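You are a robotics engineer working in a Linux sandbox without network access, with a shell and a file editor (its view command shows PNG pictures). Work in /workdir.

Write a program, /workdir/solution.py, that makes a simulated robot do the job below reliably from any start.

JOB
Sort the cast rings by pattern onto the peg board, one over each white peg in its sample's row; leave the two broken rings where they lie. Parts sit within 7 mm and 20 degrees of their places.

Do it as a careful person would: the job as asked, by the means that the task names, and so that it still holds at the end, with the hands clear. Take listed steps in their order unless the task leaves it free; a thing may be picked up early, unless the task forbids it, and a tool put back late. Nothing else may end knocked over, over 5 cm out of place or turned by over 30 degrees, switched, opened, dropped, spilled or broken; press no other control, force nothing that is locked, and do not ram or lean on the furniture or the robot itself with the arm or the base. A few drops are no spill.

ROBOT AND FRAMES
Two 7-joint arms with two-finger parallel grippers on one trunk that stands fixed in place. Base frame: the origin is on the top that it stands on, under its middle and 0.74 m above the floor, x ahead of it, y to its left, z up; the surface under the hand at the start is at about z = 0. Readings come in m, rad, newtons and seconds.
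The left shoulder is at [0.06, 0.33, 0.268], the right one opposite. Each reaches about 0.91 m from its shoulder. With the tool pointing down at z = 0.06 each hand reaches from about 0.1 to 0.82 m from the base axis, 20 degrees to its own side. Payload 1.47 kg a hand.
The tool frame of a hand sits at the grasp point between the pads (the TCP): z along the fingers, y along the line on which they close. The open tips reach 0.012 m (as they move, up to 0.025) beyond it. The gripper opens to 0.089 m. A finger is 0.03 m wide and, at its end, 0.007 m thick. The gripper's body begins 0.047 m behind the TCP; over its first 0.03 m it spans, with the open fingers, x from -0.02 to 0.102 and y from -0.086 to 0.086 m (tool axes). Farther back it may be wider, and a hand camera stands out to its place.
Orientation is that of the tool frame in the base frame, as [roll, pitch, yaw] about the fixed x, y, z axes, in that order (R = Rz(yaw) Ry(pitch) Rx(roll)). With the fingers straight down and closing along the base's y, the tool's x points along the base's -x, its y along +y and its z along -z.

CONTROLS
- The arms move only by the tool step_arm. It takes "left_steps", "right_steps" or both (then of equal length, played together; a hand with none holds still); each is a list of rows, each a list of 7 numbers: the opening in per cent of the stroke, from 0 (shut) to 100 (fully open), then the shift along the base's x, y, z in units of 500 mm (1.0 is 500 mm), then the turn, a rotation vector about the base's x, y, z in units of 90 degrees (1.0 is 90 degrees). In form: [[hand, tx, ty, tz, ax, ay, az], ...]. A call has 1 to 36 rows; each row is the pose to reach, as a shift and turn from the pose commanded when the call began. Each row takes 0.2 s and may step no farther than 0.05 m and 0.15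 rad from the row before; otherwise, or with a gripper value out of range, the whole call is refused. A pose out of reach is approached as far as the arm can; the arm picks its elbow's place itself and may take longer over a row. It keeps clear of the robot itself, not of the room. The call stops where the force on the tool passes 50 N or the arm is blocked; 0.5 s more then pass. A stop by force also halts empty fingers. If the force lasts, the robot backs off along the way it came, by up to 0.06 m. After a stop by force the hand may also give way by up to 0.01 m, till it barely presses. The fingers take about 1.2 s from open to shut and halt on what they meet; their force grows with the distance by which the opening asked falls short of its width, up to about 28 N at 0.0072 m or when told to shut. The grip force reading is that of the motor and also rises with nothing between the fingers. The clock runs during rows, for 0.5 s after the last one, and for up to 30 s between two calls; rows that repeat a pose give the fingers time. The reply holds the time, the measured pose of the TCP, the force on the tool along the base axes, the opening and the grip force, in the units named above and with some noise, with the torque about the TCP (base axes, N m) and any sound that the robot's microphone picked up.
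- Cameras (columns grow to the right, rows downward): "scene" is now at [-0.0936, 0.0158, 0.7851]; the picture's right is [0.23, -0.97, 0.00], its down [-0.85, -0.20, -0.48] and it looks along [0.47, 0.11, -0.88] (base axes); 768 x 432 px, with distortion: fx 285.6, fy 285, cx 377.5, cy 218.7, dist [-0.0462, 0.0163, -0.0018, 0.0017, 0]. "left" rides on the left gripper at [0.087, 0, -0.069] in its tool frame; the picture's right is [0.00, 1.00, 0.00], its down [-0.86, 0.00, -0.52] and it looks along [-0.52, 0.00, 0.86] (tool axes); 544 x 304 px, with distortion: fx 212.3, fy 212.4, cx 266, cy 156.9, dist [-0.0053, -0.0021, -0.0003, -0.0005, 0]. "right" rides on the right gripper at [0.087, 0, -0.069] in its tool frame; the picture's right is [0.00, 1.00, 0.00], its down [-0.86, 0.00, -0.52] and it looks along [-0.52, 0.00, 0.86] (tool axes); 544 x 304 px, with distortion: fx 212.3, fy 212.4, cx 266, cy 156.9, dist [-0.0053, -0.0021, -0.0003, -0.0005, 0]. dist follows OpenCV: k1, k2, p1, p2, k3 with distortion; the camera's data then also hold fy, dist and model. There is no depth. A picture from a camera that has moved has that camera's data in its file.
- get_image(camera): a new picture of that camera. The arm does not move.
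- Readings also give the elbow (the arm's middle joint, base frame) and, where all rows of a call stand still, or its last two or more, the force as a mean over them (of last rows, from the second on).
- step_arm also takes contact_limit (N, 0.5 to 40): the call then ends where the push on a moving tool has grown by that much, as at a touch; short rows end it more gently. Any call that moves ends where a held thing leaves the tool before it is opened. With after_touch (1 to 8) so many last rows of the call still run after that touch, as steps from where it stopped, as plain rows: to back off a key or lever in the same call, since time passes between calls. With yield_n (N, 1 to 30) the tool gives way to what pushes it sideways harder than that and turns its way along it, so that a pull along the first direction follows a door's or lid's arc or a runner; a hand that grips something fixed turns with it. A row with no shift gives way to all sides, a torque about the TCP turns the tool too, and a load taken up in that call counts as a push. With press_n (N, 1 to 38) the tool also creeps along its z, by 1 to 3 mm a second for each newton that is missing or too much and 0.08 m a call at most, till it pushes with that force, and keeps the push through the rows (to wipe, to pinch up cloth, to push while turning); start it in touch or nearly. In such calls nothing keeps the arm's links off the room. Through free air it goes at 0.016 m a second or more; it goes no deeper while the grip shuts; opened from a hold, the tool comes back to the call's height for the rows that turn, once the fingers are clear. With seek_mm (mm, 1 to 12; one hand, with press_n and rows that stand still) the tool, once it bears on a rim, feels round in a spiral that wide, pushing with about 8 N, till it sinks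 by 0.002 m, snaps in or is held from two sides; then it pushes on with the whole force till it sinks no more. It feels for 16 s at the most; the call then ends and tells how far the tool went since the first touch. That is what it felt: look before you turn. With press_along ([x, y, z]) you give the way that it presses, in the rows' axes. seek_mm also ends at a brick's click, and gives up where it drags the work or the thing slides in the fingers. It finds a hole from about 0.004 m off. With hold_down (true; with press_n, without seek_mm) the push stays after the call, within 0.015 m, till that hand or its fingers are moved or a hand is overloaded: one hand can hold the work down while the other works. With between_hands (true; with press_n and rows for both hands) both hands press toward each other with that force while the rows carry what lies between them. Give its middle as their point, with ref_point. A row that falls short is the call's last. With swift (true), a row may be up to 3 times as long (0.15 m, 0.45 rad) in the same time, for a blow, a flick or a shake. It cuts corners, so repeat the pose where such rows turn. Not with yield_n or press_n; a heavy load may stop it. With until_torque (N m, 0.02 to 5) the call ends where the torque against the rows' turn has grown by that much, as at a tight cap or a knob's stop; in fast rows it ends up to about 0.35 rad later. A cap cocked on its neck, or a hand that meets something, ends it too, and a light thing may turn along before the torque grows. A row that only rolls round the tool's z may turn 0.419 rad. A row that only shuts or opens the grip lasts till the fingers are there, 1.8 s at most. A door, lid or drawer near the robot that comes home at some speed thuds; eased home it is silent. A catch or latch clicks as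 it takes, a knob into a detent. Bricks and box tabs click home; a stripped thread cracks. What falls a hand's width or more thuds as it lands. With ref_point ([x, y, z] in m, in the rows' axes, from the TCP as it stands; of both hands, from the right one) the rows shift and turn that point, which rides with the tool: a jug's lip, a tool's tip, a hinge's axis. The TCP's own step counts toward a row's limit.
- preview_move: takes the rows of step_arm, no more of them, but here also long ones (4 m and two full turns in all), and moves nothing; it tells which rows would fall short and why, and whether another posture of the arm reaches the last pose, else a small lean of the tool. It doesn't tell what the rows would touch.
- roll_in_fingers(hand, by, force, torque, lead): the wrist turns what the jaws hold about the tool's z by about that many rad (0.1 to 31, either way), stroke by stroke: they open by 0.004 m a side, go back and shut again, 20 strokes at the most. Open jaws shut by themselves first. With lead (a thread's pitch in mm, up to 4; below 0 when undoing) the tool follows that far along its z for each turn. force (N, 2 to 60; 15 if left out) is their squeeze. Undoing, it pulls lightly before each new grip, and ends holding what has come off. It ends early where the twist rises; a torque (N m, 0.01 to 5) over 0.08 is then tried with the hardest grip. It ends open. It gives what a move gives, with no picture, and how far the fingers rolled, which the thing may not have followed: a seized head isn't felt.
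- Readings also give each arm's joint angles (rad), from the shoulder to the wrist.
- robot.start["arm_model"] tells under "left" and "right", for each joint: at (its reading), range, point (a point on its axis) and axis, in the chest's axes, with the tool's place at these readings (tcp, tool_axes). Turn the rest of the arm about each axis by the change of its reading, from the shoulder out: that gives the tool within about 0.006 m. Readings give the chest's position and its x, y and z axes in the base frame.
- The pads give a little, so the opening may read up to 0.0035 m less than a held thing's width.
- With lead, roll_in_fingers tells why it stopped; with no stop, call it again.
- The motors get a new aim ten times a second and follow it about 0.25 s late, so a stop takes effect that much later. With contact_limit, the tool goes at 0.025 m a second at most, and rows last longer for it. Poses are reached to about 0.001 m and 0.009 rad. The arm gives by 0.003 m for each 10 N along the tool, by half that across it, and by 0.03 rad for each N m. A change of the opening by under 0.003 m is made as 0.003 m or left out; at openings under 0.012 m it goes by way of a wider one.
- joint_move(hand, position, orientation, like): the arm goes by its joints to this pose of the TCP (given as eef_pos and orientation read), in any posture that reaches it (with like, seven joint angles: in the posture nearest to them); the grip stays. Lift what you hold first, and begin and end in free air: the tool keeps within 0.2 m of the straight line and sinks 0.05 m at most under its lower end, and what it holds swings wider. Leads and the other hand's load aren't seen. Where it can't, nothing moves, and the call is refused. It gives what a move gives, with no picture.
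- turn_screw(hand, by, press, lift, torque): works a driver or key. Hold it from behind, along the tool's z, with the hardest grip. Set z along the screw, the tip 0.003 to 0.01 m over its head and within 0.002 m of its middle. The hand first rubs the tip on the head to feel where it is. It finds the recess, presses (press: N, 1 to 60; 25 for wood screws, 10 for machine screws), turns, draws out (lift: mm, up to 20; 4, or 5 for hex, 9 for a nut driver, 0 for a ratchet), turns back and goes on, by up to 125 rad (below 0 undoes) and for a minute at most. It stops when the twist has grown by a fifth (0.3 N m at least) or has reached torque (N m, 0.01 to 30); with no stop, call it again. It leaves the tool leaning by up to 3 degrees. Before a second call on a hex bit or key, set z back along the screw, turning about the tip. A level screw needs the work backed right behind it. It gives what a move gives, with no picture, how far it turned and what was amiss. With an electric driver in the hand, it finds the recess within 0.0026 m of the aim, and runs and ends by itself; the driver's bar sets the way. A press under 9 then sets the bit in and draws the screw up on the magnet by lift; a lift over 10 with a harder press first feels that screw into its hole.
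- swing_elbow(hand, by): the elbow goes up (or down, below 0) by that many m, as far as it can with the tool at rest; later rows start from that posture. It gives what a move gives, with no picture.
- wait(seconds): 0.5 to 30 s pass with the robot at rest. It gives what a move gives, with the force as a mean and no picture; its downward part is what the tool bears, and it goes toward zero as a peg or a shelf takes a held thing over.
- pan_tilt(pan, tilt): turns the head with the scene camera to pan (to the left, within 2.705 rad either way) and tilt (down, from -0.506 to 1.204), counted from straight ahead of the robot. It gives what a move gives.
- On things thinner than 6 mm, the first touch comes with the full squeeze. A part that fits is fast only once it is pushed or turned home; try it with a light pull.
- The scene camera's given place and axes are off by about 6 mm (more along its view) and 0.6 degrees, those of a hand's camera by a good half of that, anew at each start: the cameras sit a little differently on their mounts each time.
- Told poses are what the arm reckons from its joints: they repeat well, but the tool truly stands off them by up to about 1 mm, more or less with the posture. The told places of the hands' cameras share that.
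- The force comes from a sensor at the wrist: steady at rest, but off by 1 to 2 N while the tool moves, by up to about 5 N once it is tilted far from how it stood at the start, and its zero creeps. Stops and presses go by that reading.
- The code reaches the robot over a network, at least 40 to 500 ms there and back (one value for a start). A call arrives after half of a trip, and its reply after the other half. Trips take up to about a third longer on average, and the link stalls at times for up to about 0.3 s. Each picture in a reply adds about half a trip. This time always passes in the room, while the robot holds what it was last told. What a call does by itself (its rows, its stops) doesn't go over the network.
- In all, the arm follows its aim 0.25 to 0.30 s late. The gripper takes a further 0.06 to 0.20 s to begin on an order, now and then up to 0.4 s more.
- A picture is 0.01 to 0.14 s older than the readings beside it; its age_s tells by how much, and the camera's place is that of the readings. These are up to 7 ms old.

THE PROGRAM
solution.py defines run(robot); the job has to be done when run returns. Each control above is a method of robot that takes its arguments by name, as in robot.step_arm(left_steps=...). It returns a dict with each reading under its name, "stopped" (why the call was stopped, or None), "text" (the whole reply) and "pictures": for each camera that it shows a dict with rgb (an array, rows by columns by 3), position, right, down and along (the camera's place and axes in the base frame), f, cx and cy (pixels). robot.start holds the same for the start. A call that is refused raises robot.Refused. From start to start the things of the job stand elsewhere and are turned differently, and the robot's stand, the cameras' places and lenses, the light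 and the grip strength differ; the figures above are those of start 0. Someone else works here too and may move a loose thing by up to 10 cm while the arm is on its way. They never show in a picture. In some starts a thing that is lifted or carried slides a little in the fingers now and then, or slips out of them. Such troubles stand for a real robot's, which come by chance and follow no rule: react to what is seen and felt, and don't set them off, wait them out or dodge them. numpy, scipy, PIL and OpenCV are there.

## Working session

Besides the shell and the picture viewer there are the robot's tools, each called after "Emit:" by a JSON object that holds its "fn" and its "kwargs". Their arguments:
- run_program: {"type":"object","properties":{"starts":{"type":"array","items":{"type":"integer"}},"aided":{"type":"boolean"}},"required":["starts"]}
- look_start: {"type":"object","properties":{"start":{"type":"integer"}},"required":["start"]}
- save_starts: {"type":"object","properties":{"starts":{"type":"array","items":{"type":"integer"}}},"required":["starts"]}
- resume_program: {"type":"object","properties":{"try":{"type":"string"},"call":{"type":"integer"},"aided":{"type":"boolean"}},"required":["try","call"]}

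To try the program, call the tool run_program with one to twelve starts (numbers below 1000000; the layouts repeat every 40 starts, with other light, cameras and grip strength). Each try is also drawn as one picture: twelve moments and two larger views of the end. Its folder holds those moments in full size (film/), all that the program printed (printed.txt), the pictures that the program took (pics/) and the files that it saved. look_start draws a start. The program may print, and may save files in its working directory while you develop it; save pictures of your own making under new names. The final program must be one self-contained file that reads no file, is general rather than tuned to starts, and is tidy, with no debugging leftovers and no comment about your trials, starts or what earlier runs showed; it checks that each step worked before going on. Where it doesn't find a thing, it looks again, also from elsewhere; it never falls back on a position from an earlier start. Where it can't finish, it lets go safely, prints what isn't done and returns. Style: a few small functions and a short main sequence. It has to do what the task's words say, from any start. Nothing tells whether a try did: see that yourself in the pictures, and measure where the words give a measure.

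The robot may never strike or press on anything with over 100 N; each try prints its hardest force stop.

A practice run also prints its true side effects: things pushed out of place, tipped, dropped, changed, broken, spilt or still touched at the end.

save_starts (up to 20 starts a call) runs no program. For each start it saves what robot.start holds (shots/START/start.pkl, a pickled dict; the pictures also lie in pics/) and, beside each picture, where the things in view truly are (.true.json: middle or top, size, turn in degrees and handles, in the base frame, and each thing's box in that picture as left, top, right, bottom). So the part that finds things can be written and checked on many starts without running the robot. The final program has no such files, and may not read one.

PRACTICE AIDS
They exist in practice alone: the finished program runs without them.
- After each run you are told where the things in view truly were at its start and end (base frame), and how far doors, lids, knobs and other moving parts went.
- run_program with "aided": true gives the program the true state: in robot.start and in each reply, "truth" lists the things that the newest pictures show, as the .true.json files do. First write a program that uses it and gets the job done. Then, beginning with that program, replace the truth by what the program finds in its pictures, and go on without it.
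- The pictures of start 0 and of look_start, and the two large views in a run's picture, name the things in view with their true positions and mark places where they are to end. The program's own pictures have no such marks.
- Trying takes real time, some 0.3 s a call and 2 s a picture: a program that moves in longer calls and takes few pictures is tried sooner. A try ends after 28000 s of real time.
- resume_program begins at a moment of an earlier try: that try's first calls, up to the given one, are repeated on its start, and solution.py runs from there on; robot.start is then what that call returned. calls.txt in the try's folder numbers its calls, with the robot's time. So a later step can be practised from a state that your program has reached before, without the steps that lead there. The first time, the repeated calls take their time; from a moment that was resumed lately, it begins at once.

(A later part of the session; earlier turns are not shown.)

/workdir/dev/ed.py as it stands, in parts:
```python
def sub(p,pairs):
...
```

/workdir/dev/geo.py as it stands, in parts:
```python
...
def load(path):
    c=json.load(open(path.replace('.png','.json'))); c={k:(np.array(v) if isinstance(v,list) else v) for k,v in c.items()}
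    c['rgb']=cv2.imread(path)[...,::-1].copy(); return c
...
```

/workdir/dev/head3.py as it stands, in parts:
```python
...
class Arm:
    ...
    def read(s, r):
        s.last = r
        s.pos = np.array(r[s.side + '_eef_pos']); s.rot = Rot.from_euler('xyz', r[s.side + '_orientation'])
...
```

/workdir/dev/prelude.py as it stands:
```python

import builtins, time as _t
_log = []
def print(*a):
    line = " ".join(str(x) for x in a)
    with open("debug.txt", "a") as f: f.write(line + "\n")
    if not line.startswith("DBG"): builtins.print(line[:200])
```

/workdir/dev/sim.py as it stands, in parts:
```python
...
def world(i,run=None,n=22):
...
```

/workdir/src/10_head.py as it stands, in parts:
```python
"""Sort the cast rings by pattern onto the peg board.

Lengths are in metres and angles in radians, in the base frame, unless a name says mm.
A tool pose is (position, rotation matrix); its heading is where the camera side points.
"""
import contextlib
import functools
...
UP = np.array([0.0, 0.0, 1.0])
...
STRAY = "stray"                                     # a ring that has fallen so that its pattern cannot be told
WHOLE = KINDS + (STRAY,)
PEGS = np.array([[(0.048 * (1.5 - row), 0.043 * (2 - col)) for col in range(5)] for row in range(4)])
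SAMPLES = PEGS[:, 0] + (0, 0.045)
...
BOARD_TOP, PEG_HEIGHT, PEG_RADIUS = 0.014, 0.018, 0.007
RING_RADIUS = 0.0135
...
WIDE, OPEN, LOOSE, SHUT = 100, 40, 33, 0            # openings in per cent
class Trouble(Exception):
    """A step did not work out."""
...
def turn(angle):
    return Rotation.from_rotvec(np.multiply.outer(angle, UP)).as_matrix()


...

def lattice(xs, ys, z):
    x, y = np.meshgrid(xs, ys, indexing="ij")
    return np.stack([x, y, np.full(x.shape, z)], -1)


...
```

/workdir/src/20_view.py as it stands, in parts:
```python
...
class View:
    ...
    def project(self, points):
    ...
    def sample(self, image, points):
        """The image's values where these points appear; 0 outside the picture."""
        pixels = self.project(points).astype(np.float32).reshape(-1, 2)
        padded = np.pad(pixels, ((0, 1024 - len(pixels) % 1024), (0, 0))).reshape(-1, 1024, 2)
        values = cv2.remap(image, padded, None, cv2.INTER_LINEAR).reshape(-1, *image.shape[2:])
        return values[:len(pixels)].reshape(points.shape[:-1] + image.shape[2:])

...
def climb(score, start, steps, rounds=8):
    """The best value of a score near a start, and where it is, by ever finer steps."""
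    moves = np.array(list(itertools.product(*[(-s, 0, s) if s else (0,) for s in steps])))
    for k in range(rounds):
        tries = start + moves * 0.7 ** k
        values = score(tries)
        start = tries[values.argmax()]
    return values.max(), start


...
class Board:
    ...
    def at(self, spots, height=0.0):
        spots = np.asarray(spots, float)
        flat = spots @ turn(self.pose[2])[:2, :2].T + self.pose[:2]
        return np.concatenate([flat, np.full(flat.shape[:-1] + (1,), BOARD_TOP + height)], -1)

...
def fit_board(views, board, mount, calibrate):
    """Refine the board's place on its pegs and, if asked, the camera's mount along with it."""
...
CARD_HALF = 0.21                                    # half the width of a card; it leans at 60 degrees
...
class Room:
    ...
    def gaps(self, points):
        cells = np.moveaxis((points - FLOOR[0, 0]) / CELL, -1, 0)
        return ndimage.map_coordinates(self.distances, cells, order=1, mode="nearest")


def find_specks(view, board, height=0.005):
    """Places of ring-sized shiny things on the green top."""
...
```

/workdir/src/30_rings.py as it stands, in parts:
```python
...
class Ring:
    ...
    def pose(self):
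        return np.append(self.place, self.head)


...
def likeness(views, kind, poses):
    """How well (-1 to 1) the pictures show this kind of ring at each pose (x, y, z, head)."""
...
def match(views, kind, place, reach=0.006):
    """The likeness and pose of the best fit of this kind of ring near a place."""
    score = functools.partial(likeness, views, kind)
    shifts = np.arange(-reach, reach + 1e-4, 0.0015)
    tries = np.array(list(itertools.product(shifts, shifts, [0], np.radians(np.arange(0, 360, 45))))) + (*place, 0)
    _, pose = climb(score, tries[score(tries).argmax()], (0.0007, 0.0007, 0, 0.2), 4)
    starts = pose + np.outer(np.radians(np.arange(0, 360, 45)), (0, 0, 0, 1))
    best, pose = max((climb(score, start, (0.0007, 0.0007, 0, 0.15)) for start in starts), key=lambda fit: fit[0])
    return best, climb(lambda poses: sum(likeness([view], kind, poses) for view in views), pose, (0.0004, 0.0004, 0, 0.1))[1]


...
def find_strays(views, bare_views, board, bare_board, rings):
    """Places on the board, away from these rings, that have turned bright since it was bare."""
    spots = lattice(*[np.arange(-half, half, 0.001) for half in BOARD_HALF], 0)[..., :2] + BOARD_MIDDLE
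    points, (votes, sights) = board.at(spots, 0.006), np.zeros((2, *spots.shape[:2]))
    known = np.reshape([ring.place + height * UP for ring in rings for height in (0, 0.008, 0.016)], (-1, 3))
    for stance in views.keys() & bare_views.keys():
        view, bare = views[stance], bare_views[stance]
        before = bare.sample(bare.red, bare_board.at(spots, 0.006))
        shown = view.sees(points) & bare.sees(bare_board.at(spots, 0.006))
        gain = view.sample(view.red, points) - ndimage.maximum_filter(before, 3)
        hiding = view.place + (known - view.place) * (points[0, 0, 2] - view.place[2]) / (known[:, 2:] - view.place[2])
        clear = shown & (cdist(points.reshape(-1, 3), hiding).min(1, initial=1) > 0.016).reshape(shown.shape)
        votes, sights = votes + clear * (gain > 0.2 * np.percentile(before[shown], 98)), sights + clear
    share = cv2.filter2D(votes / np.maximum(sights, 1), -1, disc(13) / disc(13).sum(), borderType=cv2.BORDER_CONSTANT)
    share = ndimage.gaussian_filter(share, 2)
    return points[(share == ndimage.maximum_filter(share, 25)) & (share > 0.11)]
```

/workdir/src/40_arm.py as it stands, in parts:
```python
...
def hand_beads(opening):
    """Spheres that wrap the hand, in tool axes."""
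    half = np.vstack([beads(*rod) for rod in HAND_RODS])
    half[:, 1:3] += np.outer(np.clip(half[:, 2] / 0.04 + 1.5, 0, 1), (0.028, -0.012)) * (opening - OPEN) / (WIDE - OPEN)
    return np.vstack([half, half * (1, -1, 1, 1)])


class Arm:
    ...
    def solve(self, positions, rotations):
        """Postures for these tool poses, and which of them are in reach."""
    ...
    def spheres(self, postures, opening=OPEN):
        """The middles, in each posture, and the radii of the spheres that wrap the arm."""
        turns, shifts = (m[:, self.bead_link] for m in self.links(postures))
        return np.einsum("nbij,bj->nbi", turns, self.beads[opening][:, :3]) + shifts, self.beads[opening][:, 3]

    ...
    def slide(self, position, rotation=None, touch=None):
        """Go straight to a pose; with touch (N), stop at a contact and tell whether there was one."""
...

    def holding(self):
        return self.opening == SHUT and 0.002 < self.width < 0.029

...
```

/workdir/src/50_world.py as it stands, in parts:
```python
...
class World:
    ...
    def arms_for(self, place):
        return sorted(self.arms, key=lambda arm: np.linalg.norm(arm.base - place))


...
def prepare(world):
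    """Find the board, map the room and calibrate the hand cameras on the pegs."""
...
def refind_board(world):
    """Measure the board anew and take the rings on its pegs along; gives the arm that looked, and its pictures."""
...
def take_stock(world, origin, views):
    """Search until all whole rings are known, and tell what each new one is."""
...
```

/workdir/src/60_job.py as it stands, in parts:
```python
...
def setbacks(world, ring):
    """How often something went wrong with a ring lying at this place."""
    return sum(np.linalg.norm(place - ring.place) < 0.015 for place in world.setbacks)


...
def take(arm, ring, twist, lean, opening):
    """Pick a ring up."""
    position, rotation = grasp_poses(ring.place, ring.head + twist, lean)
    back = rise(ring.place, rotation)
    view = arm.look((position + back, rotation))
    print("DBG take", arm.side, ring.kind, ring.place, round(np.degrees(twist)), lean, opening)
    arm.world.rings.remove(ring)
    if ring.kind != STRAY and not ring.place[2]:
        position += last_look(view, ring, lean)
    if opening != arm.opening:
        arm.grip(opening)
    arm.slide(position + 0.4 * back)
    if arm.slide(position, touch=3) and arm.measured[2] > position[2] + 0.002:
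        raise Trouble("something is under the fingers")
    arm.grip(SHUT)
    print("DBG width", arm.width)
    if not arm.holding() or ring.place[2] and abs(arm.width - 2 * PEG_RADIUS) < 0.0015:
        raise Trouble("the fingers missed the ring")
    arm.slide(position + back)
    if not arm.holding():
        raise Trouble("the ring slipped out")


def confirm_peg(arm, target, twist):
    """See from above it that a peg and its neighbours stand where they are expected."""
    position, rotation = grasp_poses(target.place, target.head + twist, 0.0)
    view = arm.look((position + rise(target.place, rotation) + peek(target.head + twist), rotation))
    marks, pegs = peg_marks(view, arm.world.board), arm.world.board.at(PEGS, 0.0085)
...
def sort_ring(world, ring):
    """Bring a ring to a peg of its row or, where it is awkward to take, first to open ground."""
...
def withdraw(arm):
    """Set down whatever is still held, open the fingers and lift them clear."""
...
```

```bash
cd /workdir && cat dev/ed.py dev/build.sh && python - <<'E'
import sys; sys.path.insert(0,'dev')
from ed import sub
sub('30_rings.py', [("""    known = np.reshape([ring.place + height * UP for ring in rings for height in (0, 0.008, 0.016)], (-1, 3))
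""","""    taken = [ring.place for ring in rings] + list(board.at(SAMPLES))
    known = np.array([place + height * UP for place in taken for height in (0, 0.008, 0.016)])
"""),
(".min(1, initial=1) > 0.016)", ".min(1) > 0.016)"),
("away from these rings, that", "away from these rings and the samples, that")])
sub('40_arm.py', [("""    def holding(self):
""","""    def load(self):
        return -self.robot.wait(seconds=0.5)[f"{self.side}_wrist_force"][2]

    def holding(self):
""")])
sub('60_job.py', [("""    arm.slide(position + 0.4 * back)
""","""    arm.slide(position + 0.4 * back)
    empty = arm.load() if ring.place[2] else None
"""),
("""    if not arm.holding() or ring.place[2] and abs(arm.width - 2 * PEG_RADIUS) < 0.0015:
        raise Trouble("the fingers missed the ring")
""","""    if not arm.holding():
        raise Trouble("the fingers missed the ring")
    if ring.place[2]:
        arm.slide(position + 0.15 * back)
        print("DBG load", arm.load() - empty)
        if arm.load() > empty + 0.6:
            raise Trouble("the fingers have hold of the board")
""")])
E
cat > dev/exp.py <<'E'
def sort_all(world):
    prepare(world)
    b = world.board
    for place, head in ((SAMPLES[3], 0), (SAMPLES[1], 0), (PEGS[1,2], 0), (PEGS[3,4], 0)):
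        ring = Ring(b.at(place), b.pose[2] + head, STRAY)
        world.rings = [ring]
        try:
            sort_ring(world, ring)
        except Trouble as t:
            print("trouble", t)
            for arm in world.arms: withdraw(arm)
    refind_board(world)
    print("board", world.board.pose - b.pose)
E
dev/build.sh dev/exp.py
```

```text
def sub(p,pairs):
    s=open('/workdir/src/'+p).read()
    for pair in pairs:
        if len(pair)==3:
            a,b,new=pair; i=s.index(a); j=s.index(b,i) if b else len(s); s=s[:i]+new+s[j:]
        else:
            a,b=pair; assert a in s,(p,a); s=s.replace(a,b)
    open('/workdir/src/'+p,'w').write(s)
#!/bin/bash
cd /workdir; cat src/*.py dev/prelude.py "$@" > solution.py; python -c "import ast;ast.parse(open('solution.py').read())"
```

Emit:
{"fn": "run_program", "kwargs": {"starts": [51]}}

```text
start 51: the program ran to its end; ended at 199 s after 91 calls; force stops 0; side effects: none; picture: runs/030_start51/film.png
truly, at the start (base frame, m): cast band ring middle [0.4, 0.264, 0.003], turned -172.0 degrees; cast band ring middle [0.232, 0.264, 0.003], turned -59.0 degrees; cast band ring middle [0.291, 0.265, 0.003], turned -175.0 degrees; cast band ring middle [0.331, 0.244, 0.003], turned 4.0 degrees; cast band ring middle [0.445, 0.315, 0.003], turned 87.0 degrees; cast signet ring middle [0.178, 0.117, 0.003], turned -175.0 degrees; cast signet ring middle [0.529, -0.354, 0.003], turned 72.0 degrees; cast signet ring middle [0.265, -0.378, 0.003], turned -23.0 degrees; cast signet ring middle [0.43, -0.301, 0.003], turned -99.0 degrees; cast signet ring middle [0.241, 0.135, 0.003], turned -141.0 degrees; cast ribbed ring middle [0.318, 0.139, 0.004], turned 40.0 degrees; cast ribbed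 ring middle [0.352, -0.257, 0.004], turned 134.0 degrees; cast ribbed ring middle [0.426, 0.185, 0.004], turned -146.0 degrees; cast ribbed ring middle [0.272, -0.329, 0.004], turned -164.0 degrees; cast ribbed ring middle [0.372, -0.321, 0.004], turned -43.0 degrees; cast oval ring middle [0.151, -0.263, 0.006], turned -110.0 degrees
truly, at the end (base frame, m): cast band ring middle [0.4, 0.264, 0.003], turned -172.0 degrees; cast band ring middle [0.232, 0.264, 0.003], turned -59.0 degrees; cast band ring middle [0.291, 0.265, 0.003], turned -175.0 degrees; cast band ring middle [0.331, 0.244, 0.003], turned 4.0 degrees; cast band ring middle [0.445, 0.315, 0.003], turned 87.0 degrees; cast signet ring middle [0.178, 0.117, 0.003], turned -175.0 degrees; cast signet ring middle [0.529, -0.354, 0.003], turned 72.0 degrees; cast signet ring middle [0.265, -0.378, 0.003], turned -23.0 degrees; cast signet ring middle [0.43, -0.301, 0.003], turned -99.0 degrees; cast signet ring middle [0.241, 0.135, 0.003], turned -141.0 degrees; cast ribbed ring middle [0.318, 0.139, 0.004], turned 40.0 degrees; cast ribbed ring middle [0.352, -0.257, 0.004], turned 134.0 degrees; cast ribbed ring middle [0.426, 0.185, 0.004], turned -146.0 degrees; cast ribbed ring middle [0.272, -0.329, 0.004], turned -164.0 degrees; cast ribbed ring middle [0.372, -0.321, 0.004], turned -43.0 degrees; cast oval ring middle [0.151, -0.263, 0.006], turned -110.0 degrees
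trouble the fingers have hold of the board
trouble the hand fell short
trouble the hand fell short
trouble the fingers have hold of the board
board [-0.0011 -0.0017 -0.0023]
band: 0 of 5 rings on their pegs - not done
signet: 0 of 5 rings on their pegs - not done
ribbed: 0 of 5 rings on their pegs - not done
oval: 0 of 5 rings on their pegs - not done
```

```bash
cd /workdir && cut -c1-200 runs/030_start51/debug.txt
```

```text
DBG card 0.48 [ 0.4693 -0.02   -0.0016]
DBG walls 0.675 0.48 591989
DBG posture off [ 0.665  0.026  0.307  2.269 -0.007  0.846 -2.161] [ 0.9731  0.0256  0.      2.2689  0.      0.847  -2.1684]
DBG board [ 0.3291 -0.1037 -0.0016] mount [ 3.8484  3.5951 -4.1294 -0.537  -0.0371 -2.1184] misfit 0.16559147799529228 [10, 10, 12, 15, 15]
DBG board [ 0.3291 -0.1029  0.0014] mount [  3.0776  -0.8387  -4.5568 -15.4496  -3.1809  -6.9232] misfit 0.2127212929589596 [10, 10, 8, 12, 15, 15]
DBG scene error [0.0009 0.0063 0.0001]
DBG card 0.48 [ 0.4684 -0.0263 -0.0016]
DBG walls 0.67 0.475 595164
DBG take left stray [0.2571 0.0277 0.014 ] 0 0.0 40
DBG width 0.0239
DBG load 7.699999999999999
trouble the fingers have hold of the board
DBG stop stopped in row 4 (left hand): the force on the tool changed by as much as was asked; the c [0.2569 0.028  0.0398] 0.0239
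DBG take left stray [0.3531 0.0277 0.014 ] 180 0.0 40
DBG width 0.0223
trouble the hand fell short
DBG stop stopped in row 3 (left hand): the force on the tool changed by as much as was asked; the c [0.3535 0.0283 0.0397] 0.0223
DBG take right stray [ 0.3531 -0.1033  0.014 ] 180 0.0 40
DBG width 0.0139
trouble the hand fell short
DBG stop stopped in row 3 (right hand): the force on the tool changed by as much as was asked; the  [ 0.353  -0.1033  0.0392] 0.0139
DBG take right stray [ 0.2571 -0.1893  0.014 ] 0 0.0 40
DBG width 0.0139
DBG load 8.3
trouble the fingers have hold of the board
DBG stop stopped in row 4 (right hand): the force on the tool changed by as much as was asked; the  [ 0.2568 -0.1897  0.0395] 0.0139
DBG scene board [ 0.3273 -0.1043 -0.014 ]
DBG board [ 0.328  -0.1046 -0.0009] mount [] misfit 0.22334149762094313 [10, 10, 8, 12, 15, 15]
board [-0.0011 -0.0017 -0.0023]
band: 0 of 5 rings on their pegs - not done
signet: 0 of 5 rings on their pegs - not done
ribbed: 0 of 5 rings on their pegs - not done
oval: 0 of 5 rings on their pegs - not done
```

```bash
cd /workdir && python - <<'E'
import sys; sys.path.insert(0,'dev')
from ed import sub
sub('60_job.py', [("arm.load() > empty + 0.6", "arm.load() > empty + 3")])
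E
cat > dev/final.sh <<'E'
#!/bin/bash
cd /workdir; cat src/*.py | grep -v "DBG" > solution.py; python -c "import ast;ast.parse(open('solution.py').read())"; wc -l solution.py
E
chmod +x dev/final.sh; dev/final.sh; python -m pyflakes solution.py 2>&1 | head; python -m pycodestyle --max-line-length=120 solution.py 2>&1 | head -3; grep -n "" src/*.py | grep -v DBG | awk -F: '{l=$0; sub(/^[^:]*:[^:]*:/,"",l); if (length(l)>120) print}'
```

```text
1145 solution.py
python3.13: No module named pyflakes
python3.13: No module named pycodestyle
src/20_view.py:178:    edges += [(slope * up + (0, side * CARD_HALF, 0), (0, -side, 0)) for side in (1, -1) for up in np.linspace(0.01, 0.11, 12)]
src/20_view.py:182:        on, off = ((points + inward * k) @ turn(-poses[:, 2]) + poses[:, None] * (1, 1, 0) + 0.002 * UP for k in (0.003, -0.003))
src/20_view.py:186:    tries = np.array(list(itertools.product(np.arange(0.1, 0.2, 0.004), np.arange(-0.08, 0.16, 0.006), np.arange(-0.12, 0.13, 0.02))))
src/30_rings.py:8:    "ribbed": ((12.0, 12.0, 12.2, 11.9, 11.5, 11.2, 11.2, 11.2, 11.2), (6.0, 5.6, 4.2, 2.8, 2.0, 1.85, 1.85, 1.85, 1.85)),
src/30_rings.py:63:    return best, climb(lambda poses: sum(likeness([view], kind, poses) for view in views), pose, (0.0004, 0.0004, 0, 0.1))[1]
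src/40_arm.py:34:        self.mount, self.offset = np.zeros(6), np.zeros(3)  # errors of its camera, and of the board's pose as it sees it
src/40_arm.py:49:        self.beads = {opening: np.vstack([b for _, b in rods] + [hand_beads(opening) @ block_diag(self.tool.T, 1) + (*self.tcp, 0)])
src/40_arm.py:88:            step = np.linalg.solve(slopes @ slopes.transpose(0, 2, 1) + 1e-6 * np.eye(6), slopes @ error[..., None])[..., 0]
src/40_arm.py:105:        own = np.linalg.norm(middles[:, outer, None] - middles[:, None, inner], axis=3) - radii[outer, None] - radii[inner]
src/50_world.py:24:            spheres += [(*near.place + 0.007 * UP, RING_RADIUS) for near in self.rings if near is not ring and not near.peg]
src/50_world.py:26:        return np.minimum(gaps, (cdist(points.reshape(-1, 3), spheres[:, :3]) - spheres[:, 3]).min(1).reshape(gaps.shape))
src/50_world.py:118:        world.board, least = Board(fit_board(views.values(), world.board, arm.mount, calibrate=False)[0].pose - arm.offset), 0.0015
src/50_world.py:130:    heads, shifts = lattice(board.pose[2] + np.radians(np.arange(0, 180, 15)), np.arange(-12, 13) / 1000, 0).reshape(-1, 3).T[:2]
src/50_world.py:166:    specks = [speck for view in views for speck in find_specks(view, world.board, 0.011) if np.linalg.norm(speck - first) < 0.02]
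src/60_job.py:4:    """Tool poses with the fingertips at the surface beside a ring; a leaning hand brushes it with their lower corners."""
src/60_job.py:48:    askew = np.abs(np.sin(4 * twists)) + np.abs(np.sin(twists)) / 4 if ring.kind == "band" else 2 * np.abs(np.sin(twists))
src/60_job.py:51:    for opening, arm in itertools.product((OPEN, WIDE) if awkward and not ring.place[2] else (OPEN,), world.arms_for(ring.place)):
src/60_job.py:57:            efforts = costs[ways] + 0.1 * np.abs(over - above[ways]).max(1) + 3 * np.linalg.norm(target.place - ring.place)
src/60_job.py:79:    return [Ring(spot, ring.head + twist, ring.kind, moves=ring.moves + 1) for spot in spots[:12] for twist in (0, 0.7, -0.7)]
src/60_job.py:128:    shifts = [least_squares(lambda xy: view.project(pegs[peg] + (*xy, 0)) - marks[peg], np.zeros(2)).x for peg in nearest]
src/60_job.py:253:    bother = {ring: setbacks(world, ring) + max(ring.moves - 1, 0) for ring in world.rings if ring.kind in WHOLE and not ring.peg}
src/60_job.py:266:                take_stock(world, world.board.at((0, 0)), [view for arm in world.arms for view in arm.bare_views.values()])
```

```bash
cd /workdir && cp -r src src_bak && python - <<'E'
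import sys; sys.path.insert(0,'dev')
from ed import sub
sub('10_head.py', [('''"""Sort the cast rings by pattern onto the peg board.

''','''"""Sort the cast rings by pattern onto the peg board.

The scene camera finds the board and the room; the hand cameras, calibrated on the pegs, find the rings
and tell their patterns. Each whole ring is then carried to a peg of its row and seen to sit there.

''')])
sub('20_view.py', [
("""    edges += [(slope * up + (0, side * CARD_HALF, 0), (0, -side, 0)) for side in (1, -1) for up in np.linspace(0.01, 0.11, 12)]
""","""    edges += [(slope * up + (0, side * CARD_HALF, 0), (0, -side, 0))
              for side in (1, -1) for up in np.linspace(0.01, 0.11, 12)]
"""),
("""        on, off = ((points + inward * k) @ turn(-poses[:, 2]) + poses[:, None] * (1, 1, 0) + 0.002 * UP for k in (0.003, -0.003))
        on, off = view.sample(view.red, on), view.sample(view.red, off)
""","""        rotations, shifts = turn(-poses[:, 2]), poses[:, None] * (1, 1, 0) + 0.002 * UP
        on, off = (view.sample(view.red, (points + inward * k) @ rotations + shifts) for k in (0.003, -0.003))
"""),
("""    tries = np.array(list(itertools.product(np.arange(0.1, 0.2, 0.004), np.arange(-0.08, 0.16, 0.006), np.arange(-0.12, 0.13, 0.02))))
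""","""    tries = combinations(np.arange(0.1, 0.2, 0.004), np.arange(-0.08, 0.16, 0.006), np.arange(-0.12, 0.13, 0.02))
"""),
("np.array(list(itertools.product(*[(-s, 0, s) if s else (0,) for s in steps])))", "combinations(*[(-s, 0, s) if s else (0,) for s in steps])"),
])
sub('10_head.py', [("""def lattice(""", """def combinations(*values):
    return np.array(list(itertools.product(*values)))


def lattice(""")])
sub('30_rings.py', [
("""    "ribbed": ((12.0, 12.0, 12.2, 11.9, 11.5, 11.2, 11.2, 11.2, 11.2), (6.0, 5.6, 4.2, 2.8, 2.0, 1.85, 1.85, 1.85, 1.85)),
""","""    "ribbed": ((12.0, 12.0, 12.2, 11.9, 11.5, 11.2, 11.2, 11.2, 11.2),
               (6.0, 5.6, 4.2, 2.8, 2.0, 1.85, 1.85, 1.85, 1.85)),
"""),
("np.array(list(itertools.product(shifts, shifts, [0], np.radians(np.arange(0, 360, 45)))))", "combinations(shifts, shifts, [0], np.radians(np.arange(0, 360, 45)))"),
("""    return best, climb(lambda poses: sum(likeness([view], kind, poses) for view in views), pose, (0.0004, 0.0004, 0, 0.1))[1]
""","""    _, pose = climb(lambda poses: sum(likeness([view], kind, poses) for view in views), pose, (0.0004, 0.0004, 0, 0.1))
    return best, pose
"""),
])
sub('40_arm.py', [
("""        self.mount, self.offset = np.zeros(6), np.zeros(3)  # errors of its camera, and of the board's pose as it sees it
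""","""        self.mount = np.zeros(6)                    # the error of its camera's given place
        self.offset = np.zeros(3)                   # by how much it sees the board off the common estimate
"""),
("""        self.beads = {opening: np.vstack([b for _, b in rods] + [hand_beads(opening) @ block_diag(self.tool.T, 1) + (*self.tcp, 0)])
                      for opening in (LOOSE, OPEN, WIDE)}
""","""        hands = {opening: hand_beads(opening) @ block_diag(self.tool.T, 1) for opening in (LOOSE, OPEN, WIDE)}
        self.beads = {key: np.vstack([b for _, b in rods] + [hand + (*self.tcp, 0)]) for key, hand in hands.items()}
"""),
("""            step = np.linalg.solve(slopes @ slopes.transpose(0, 2, 1) + 1e-6 * np.eye(6), slopes @ error[..., None])[..., 0]
""","""            damped = slopes @ slopes.transpose(0, 2, 1) + 1e-6 * np.eye(6)
            step = np.linalg.solve(damped, slopes @ error[..., None])[..., 0]
"""),
("""        own = np.linalg.norm(middles[:, outer, None] - middles[:, None, inner], axis=3) - radii[outer, None] - radii[inner]
""","""        spans = np.linalg.norm(middles[:, outer, None] - middles[:, None, inner], axis=3)
        own = spans - radii[outer, None] - radii[inner]
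"""),
])
sub('50_world.py', [
("""            spheres += [(*near.place + 0.007 * UP, RING_RADIUS) for near in self.rings if near is not ring and not near.peg]
""","""            spheres += [(*near.place + 0.007 * UP, RING_RADIUS)
                        for near in self.rings if near is not ring and not near.peg]
"""),
("""        return np.minimum(gaps, (cdist(points.reshape(-1, 3), spheres[:, :3]) - spheres[:, 3]).min(1).reshape(gaps.shape))
""","""        nearest = (cdist(points.reshape(-1, 3), spheres[:, :3]) - spheres[:, 3]).min(1)
        return np.minimum(gaps, nearest.reshape(gaps.shape))
"""),
("""        world.board, least = Board(fit_board(views.values(), world.board, arm.mount, calibrate=False)[0].pose - arm.offset), 0.0015
""","""        seen, _ = fit_board(views.values(), world.board, arm.mount, calibrate=False)
        world.board, least = Board(seen.pose - arm.offset), 0.0015
"""),
("""    heads, shifts = lattice(board.pose[2] + np.radians(np.arange(0, 180, 15)), np.arange(-12, 13) / 1000, 0).reshape(-1, 3).T[:2]
""","""    heads, shifts = combinations(board.pose[2] + np.radians(np.arange(0, 180, 15)), np.arange(-12, 13) / 1000).T
"""),
("""    specks = [speck for view in views for speck in find_specks(view, world.board, 0.011) if np.linalg.norm(speck - first) < 0.02]
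""","""    specks = [speck for view in views for speck in find_specks(view, world.board, 0.011)
              if np.linalg.norm(speck - first) < 0.02]
"""),
])
sub('60_job.py', [
('''"""Tool poses with the fingertips at the surface beside a ring; a leaning hand brushes it with their lower corners."""''',
 '''"""Tool poses with the fingertips at the surface beside a ring; if the hand leans, with their lower corners."""'''),
("""    askew = np.abs(np.sin(4 * twists)) + np.abs(np.sin(twists)) / 4 if ring.kind == "band" else 2 * np.abs(np.sin(twists))
""","""    across = np.abs(np.sin(twists))
    askew = np.abs(np.sin(4 * twists)) + across / 4 if ring.kind == "band" else 2 * across
"""),
("""    for opening, arm in itertools.product((OPEN, WIDE) if awkward and not ring.place[2] else (OPEN,), world.arms_for(ring.place)):
""","""    openings = (OPEN, WIDE) if awkward and not ring.place[2] else (OPEN,)
    for opening, arm in itertools.product(openings, world.arms_for(ring.place)):
"""),
("""            efforts = costs[ways] + 0.1 * np.abs(over - above[ways]).max(1) + 3 * np.linalg.norm(target.place - ring.place)
""","""            distance = np.linalg.norm(target.place - ring.place)
            efforts = costs[ways] + 0.1 * np.abs(over - above[ways]).max(1) + 3 * distance
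"""),
("""    return [Ring(spot, ring.head + twist, ring.kind, moves=ring.moves + 1) for spot in spots[:12] for twist in (0, 0.7, -0.7)]
""","""    return [Ring(spot, ring.head + twist, ring.kind, moves=ring.moves + 1)
            for spot in spots[:12] for twist in (0, 0.7, -0.7)]
"""),
("""    shifts = [least_squares(lambda xy: view.project(pegs[peg] + (*xy, 0)) - marks[peg], np.zeros(2)).x for peg in nearest]
""","""    shifts = [least_squares(lambda xy: view.project(pegs[peg] + (*xy, 0)) - marks[peg], np.zeros(2)).x
              for peg in nearest]
"""),
("""    bother = {ring: setbacks(world, ring) + max(ring.moves - 1, 0) for ring in world.rings if ring.kind in WHOLE and not ring.peg}
""","""    bother = {ring: setbacks(world, ring) + max(ring.moves - 1, 0)
              for ring in world.rings if ring.kind in WHOLE and not ring.peg}
"""),
("""                take_stock(world, world.board.at((0, 0)), [view for arm in world.arms for view in arm.bare_views.values()])
""","""                views = [view for arm in world.arms for view in arm.bare_views.values()]
                take_stock(world, world.board.at((0, 0)), views)
"""),
])
E
sed -i 's/combinations(/grid(/g' src/*.py; grep -n "grid(" src/*.py | cut -c1-150
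# keep one blank-line pair between files
for f in src/*.py; do tail -c 3 $f | od -c | head -1; done
dev/final.sh; awk 'length>120' solution.py; python - <<'E'
import ast,re
s=open('/workdir/solution.py').read(); t=ast.parse(s)
names=[n.name for n in ast.walk(t) if isinstance(n,(ast.FunctionDef,ast.ClassDef))]
names+=[x.id for n in t.body if isinstance(n,ast.Assign) for tg in n.targets for x in ast.walk(tg) if isinstance(x,ast.Name)]
names+=[(a.asname or a.name) for n in t.body if isinstance(n,(ast.Import,ast.ImportFrom)) for a in n.names]
print([n for n in names if len(re.findall(r'\b'+n+r'\b',s))<2])
for f in ast.walk(t):
    if isinstance(f,ast.FunctionDef):
        st={x.id for x in ast.walk(f) if isinstance(x,ast.Name) and isinstance(x.ctx,ast.Store)}|{a.arg for a in f.args.args}
        ld={x.id for x in ast.walk(f) if isinstance(x,ast.Name) and isinstance(x.ctx,ast.Load)}
        if st-ld-{'_','self'}: print(f.name, st-ld)
E
```

```text
src/10_head.py:67:def grid(*values):
src/10_head.py:72:    x, y = np.meshgrid(xs, ys, indexing="ij")
src/20_view.py:63:    moves = grid(*[(-s, 0, s) if s else (0,) for s in steps])
src/20_view.py:187:    tries = grid(np.arange(0.1, 0.2, 0.004), np.arange(-0.08, 0.16, 0.006), np.arange(-0.12, 0.13, 0.02))
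src/30_rings.py:30:    angle, radius = (a.ravel() for a in np.meshgrid(np.radians(np.arange(-180, 180, 7.5)), np.arange(8, 16, 0.6)))
src/30_rings.py:60:    tries = grid(shifts, shifts, [0], np.radians(np.arange(0, 360, 45))) + (*place, 0)
src/50_world.py:133:    heads, shifts = grid(board.pose[2] + np.radians(np.arange(0, 180, 15)), np.arange(-12, 13) / 1000).T
src/60_job.py:47:    twists, leans = (a.ravel() for a in np.meshgrid(twists, leans))
0000000  \n  \n  \n
0000000  \n  \n  \n
0000000  \n  \n  \n
0000000  \n  \n  \n
0000000  \n  \n  \n
0000000   )   )  \n
1169 solution.py
['run', 'CAMERA_AXES']
```

```bash
cd /workdir && sed -i '/^CAMERA_AXES/d' src/10_head.py && dev/build.sh
```

```text
(no output)
```

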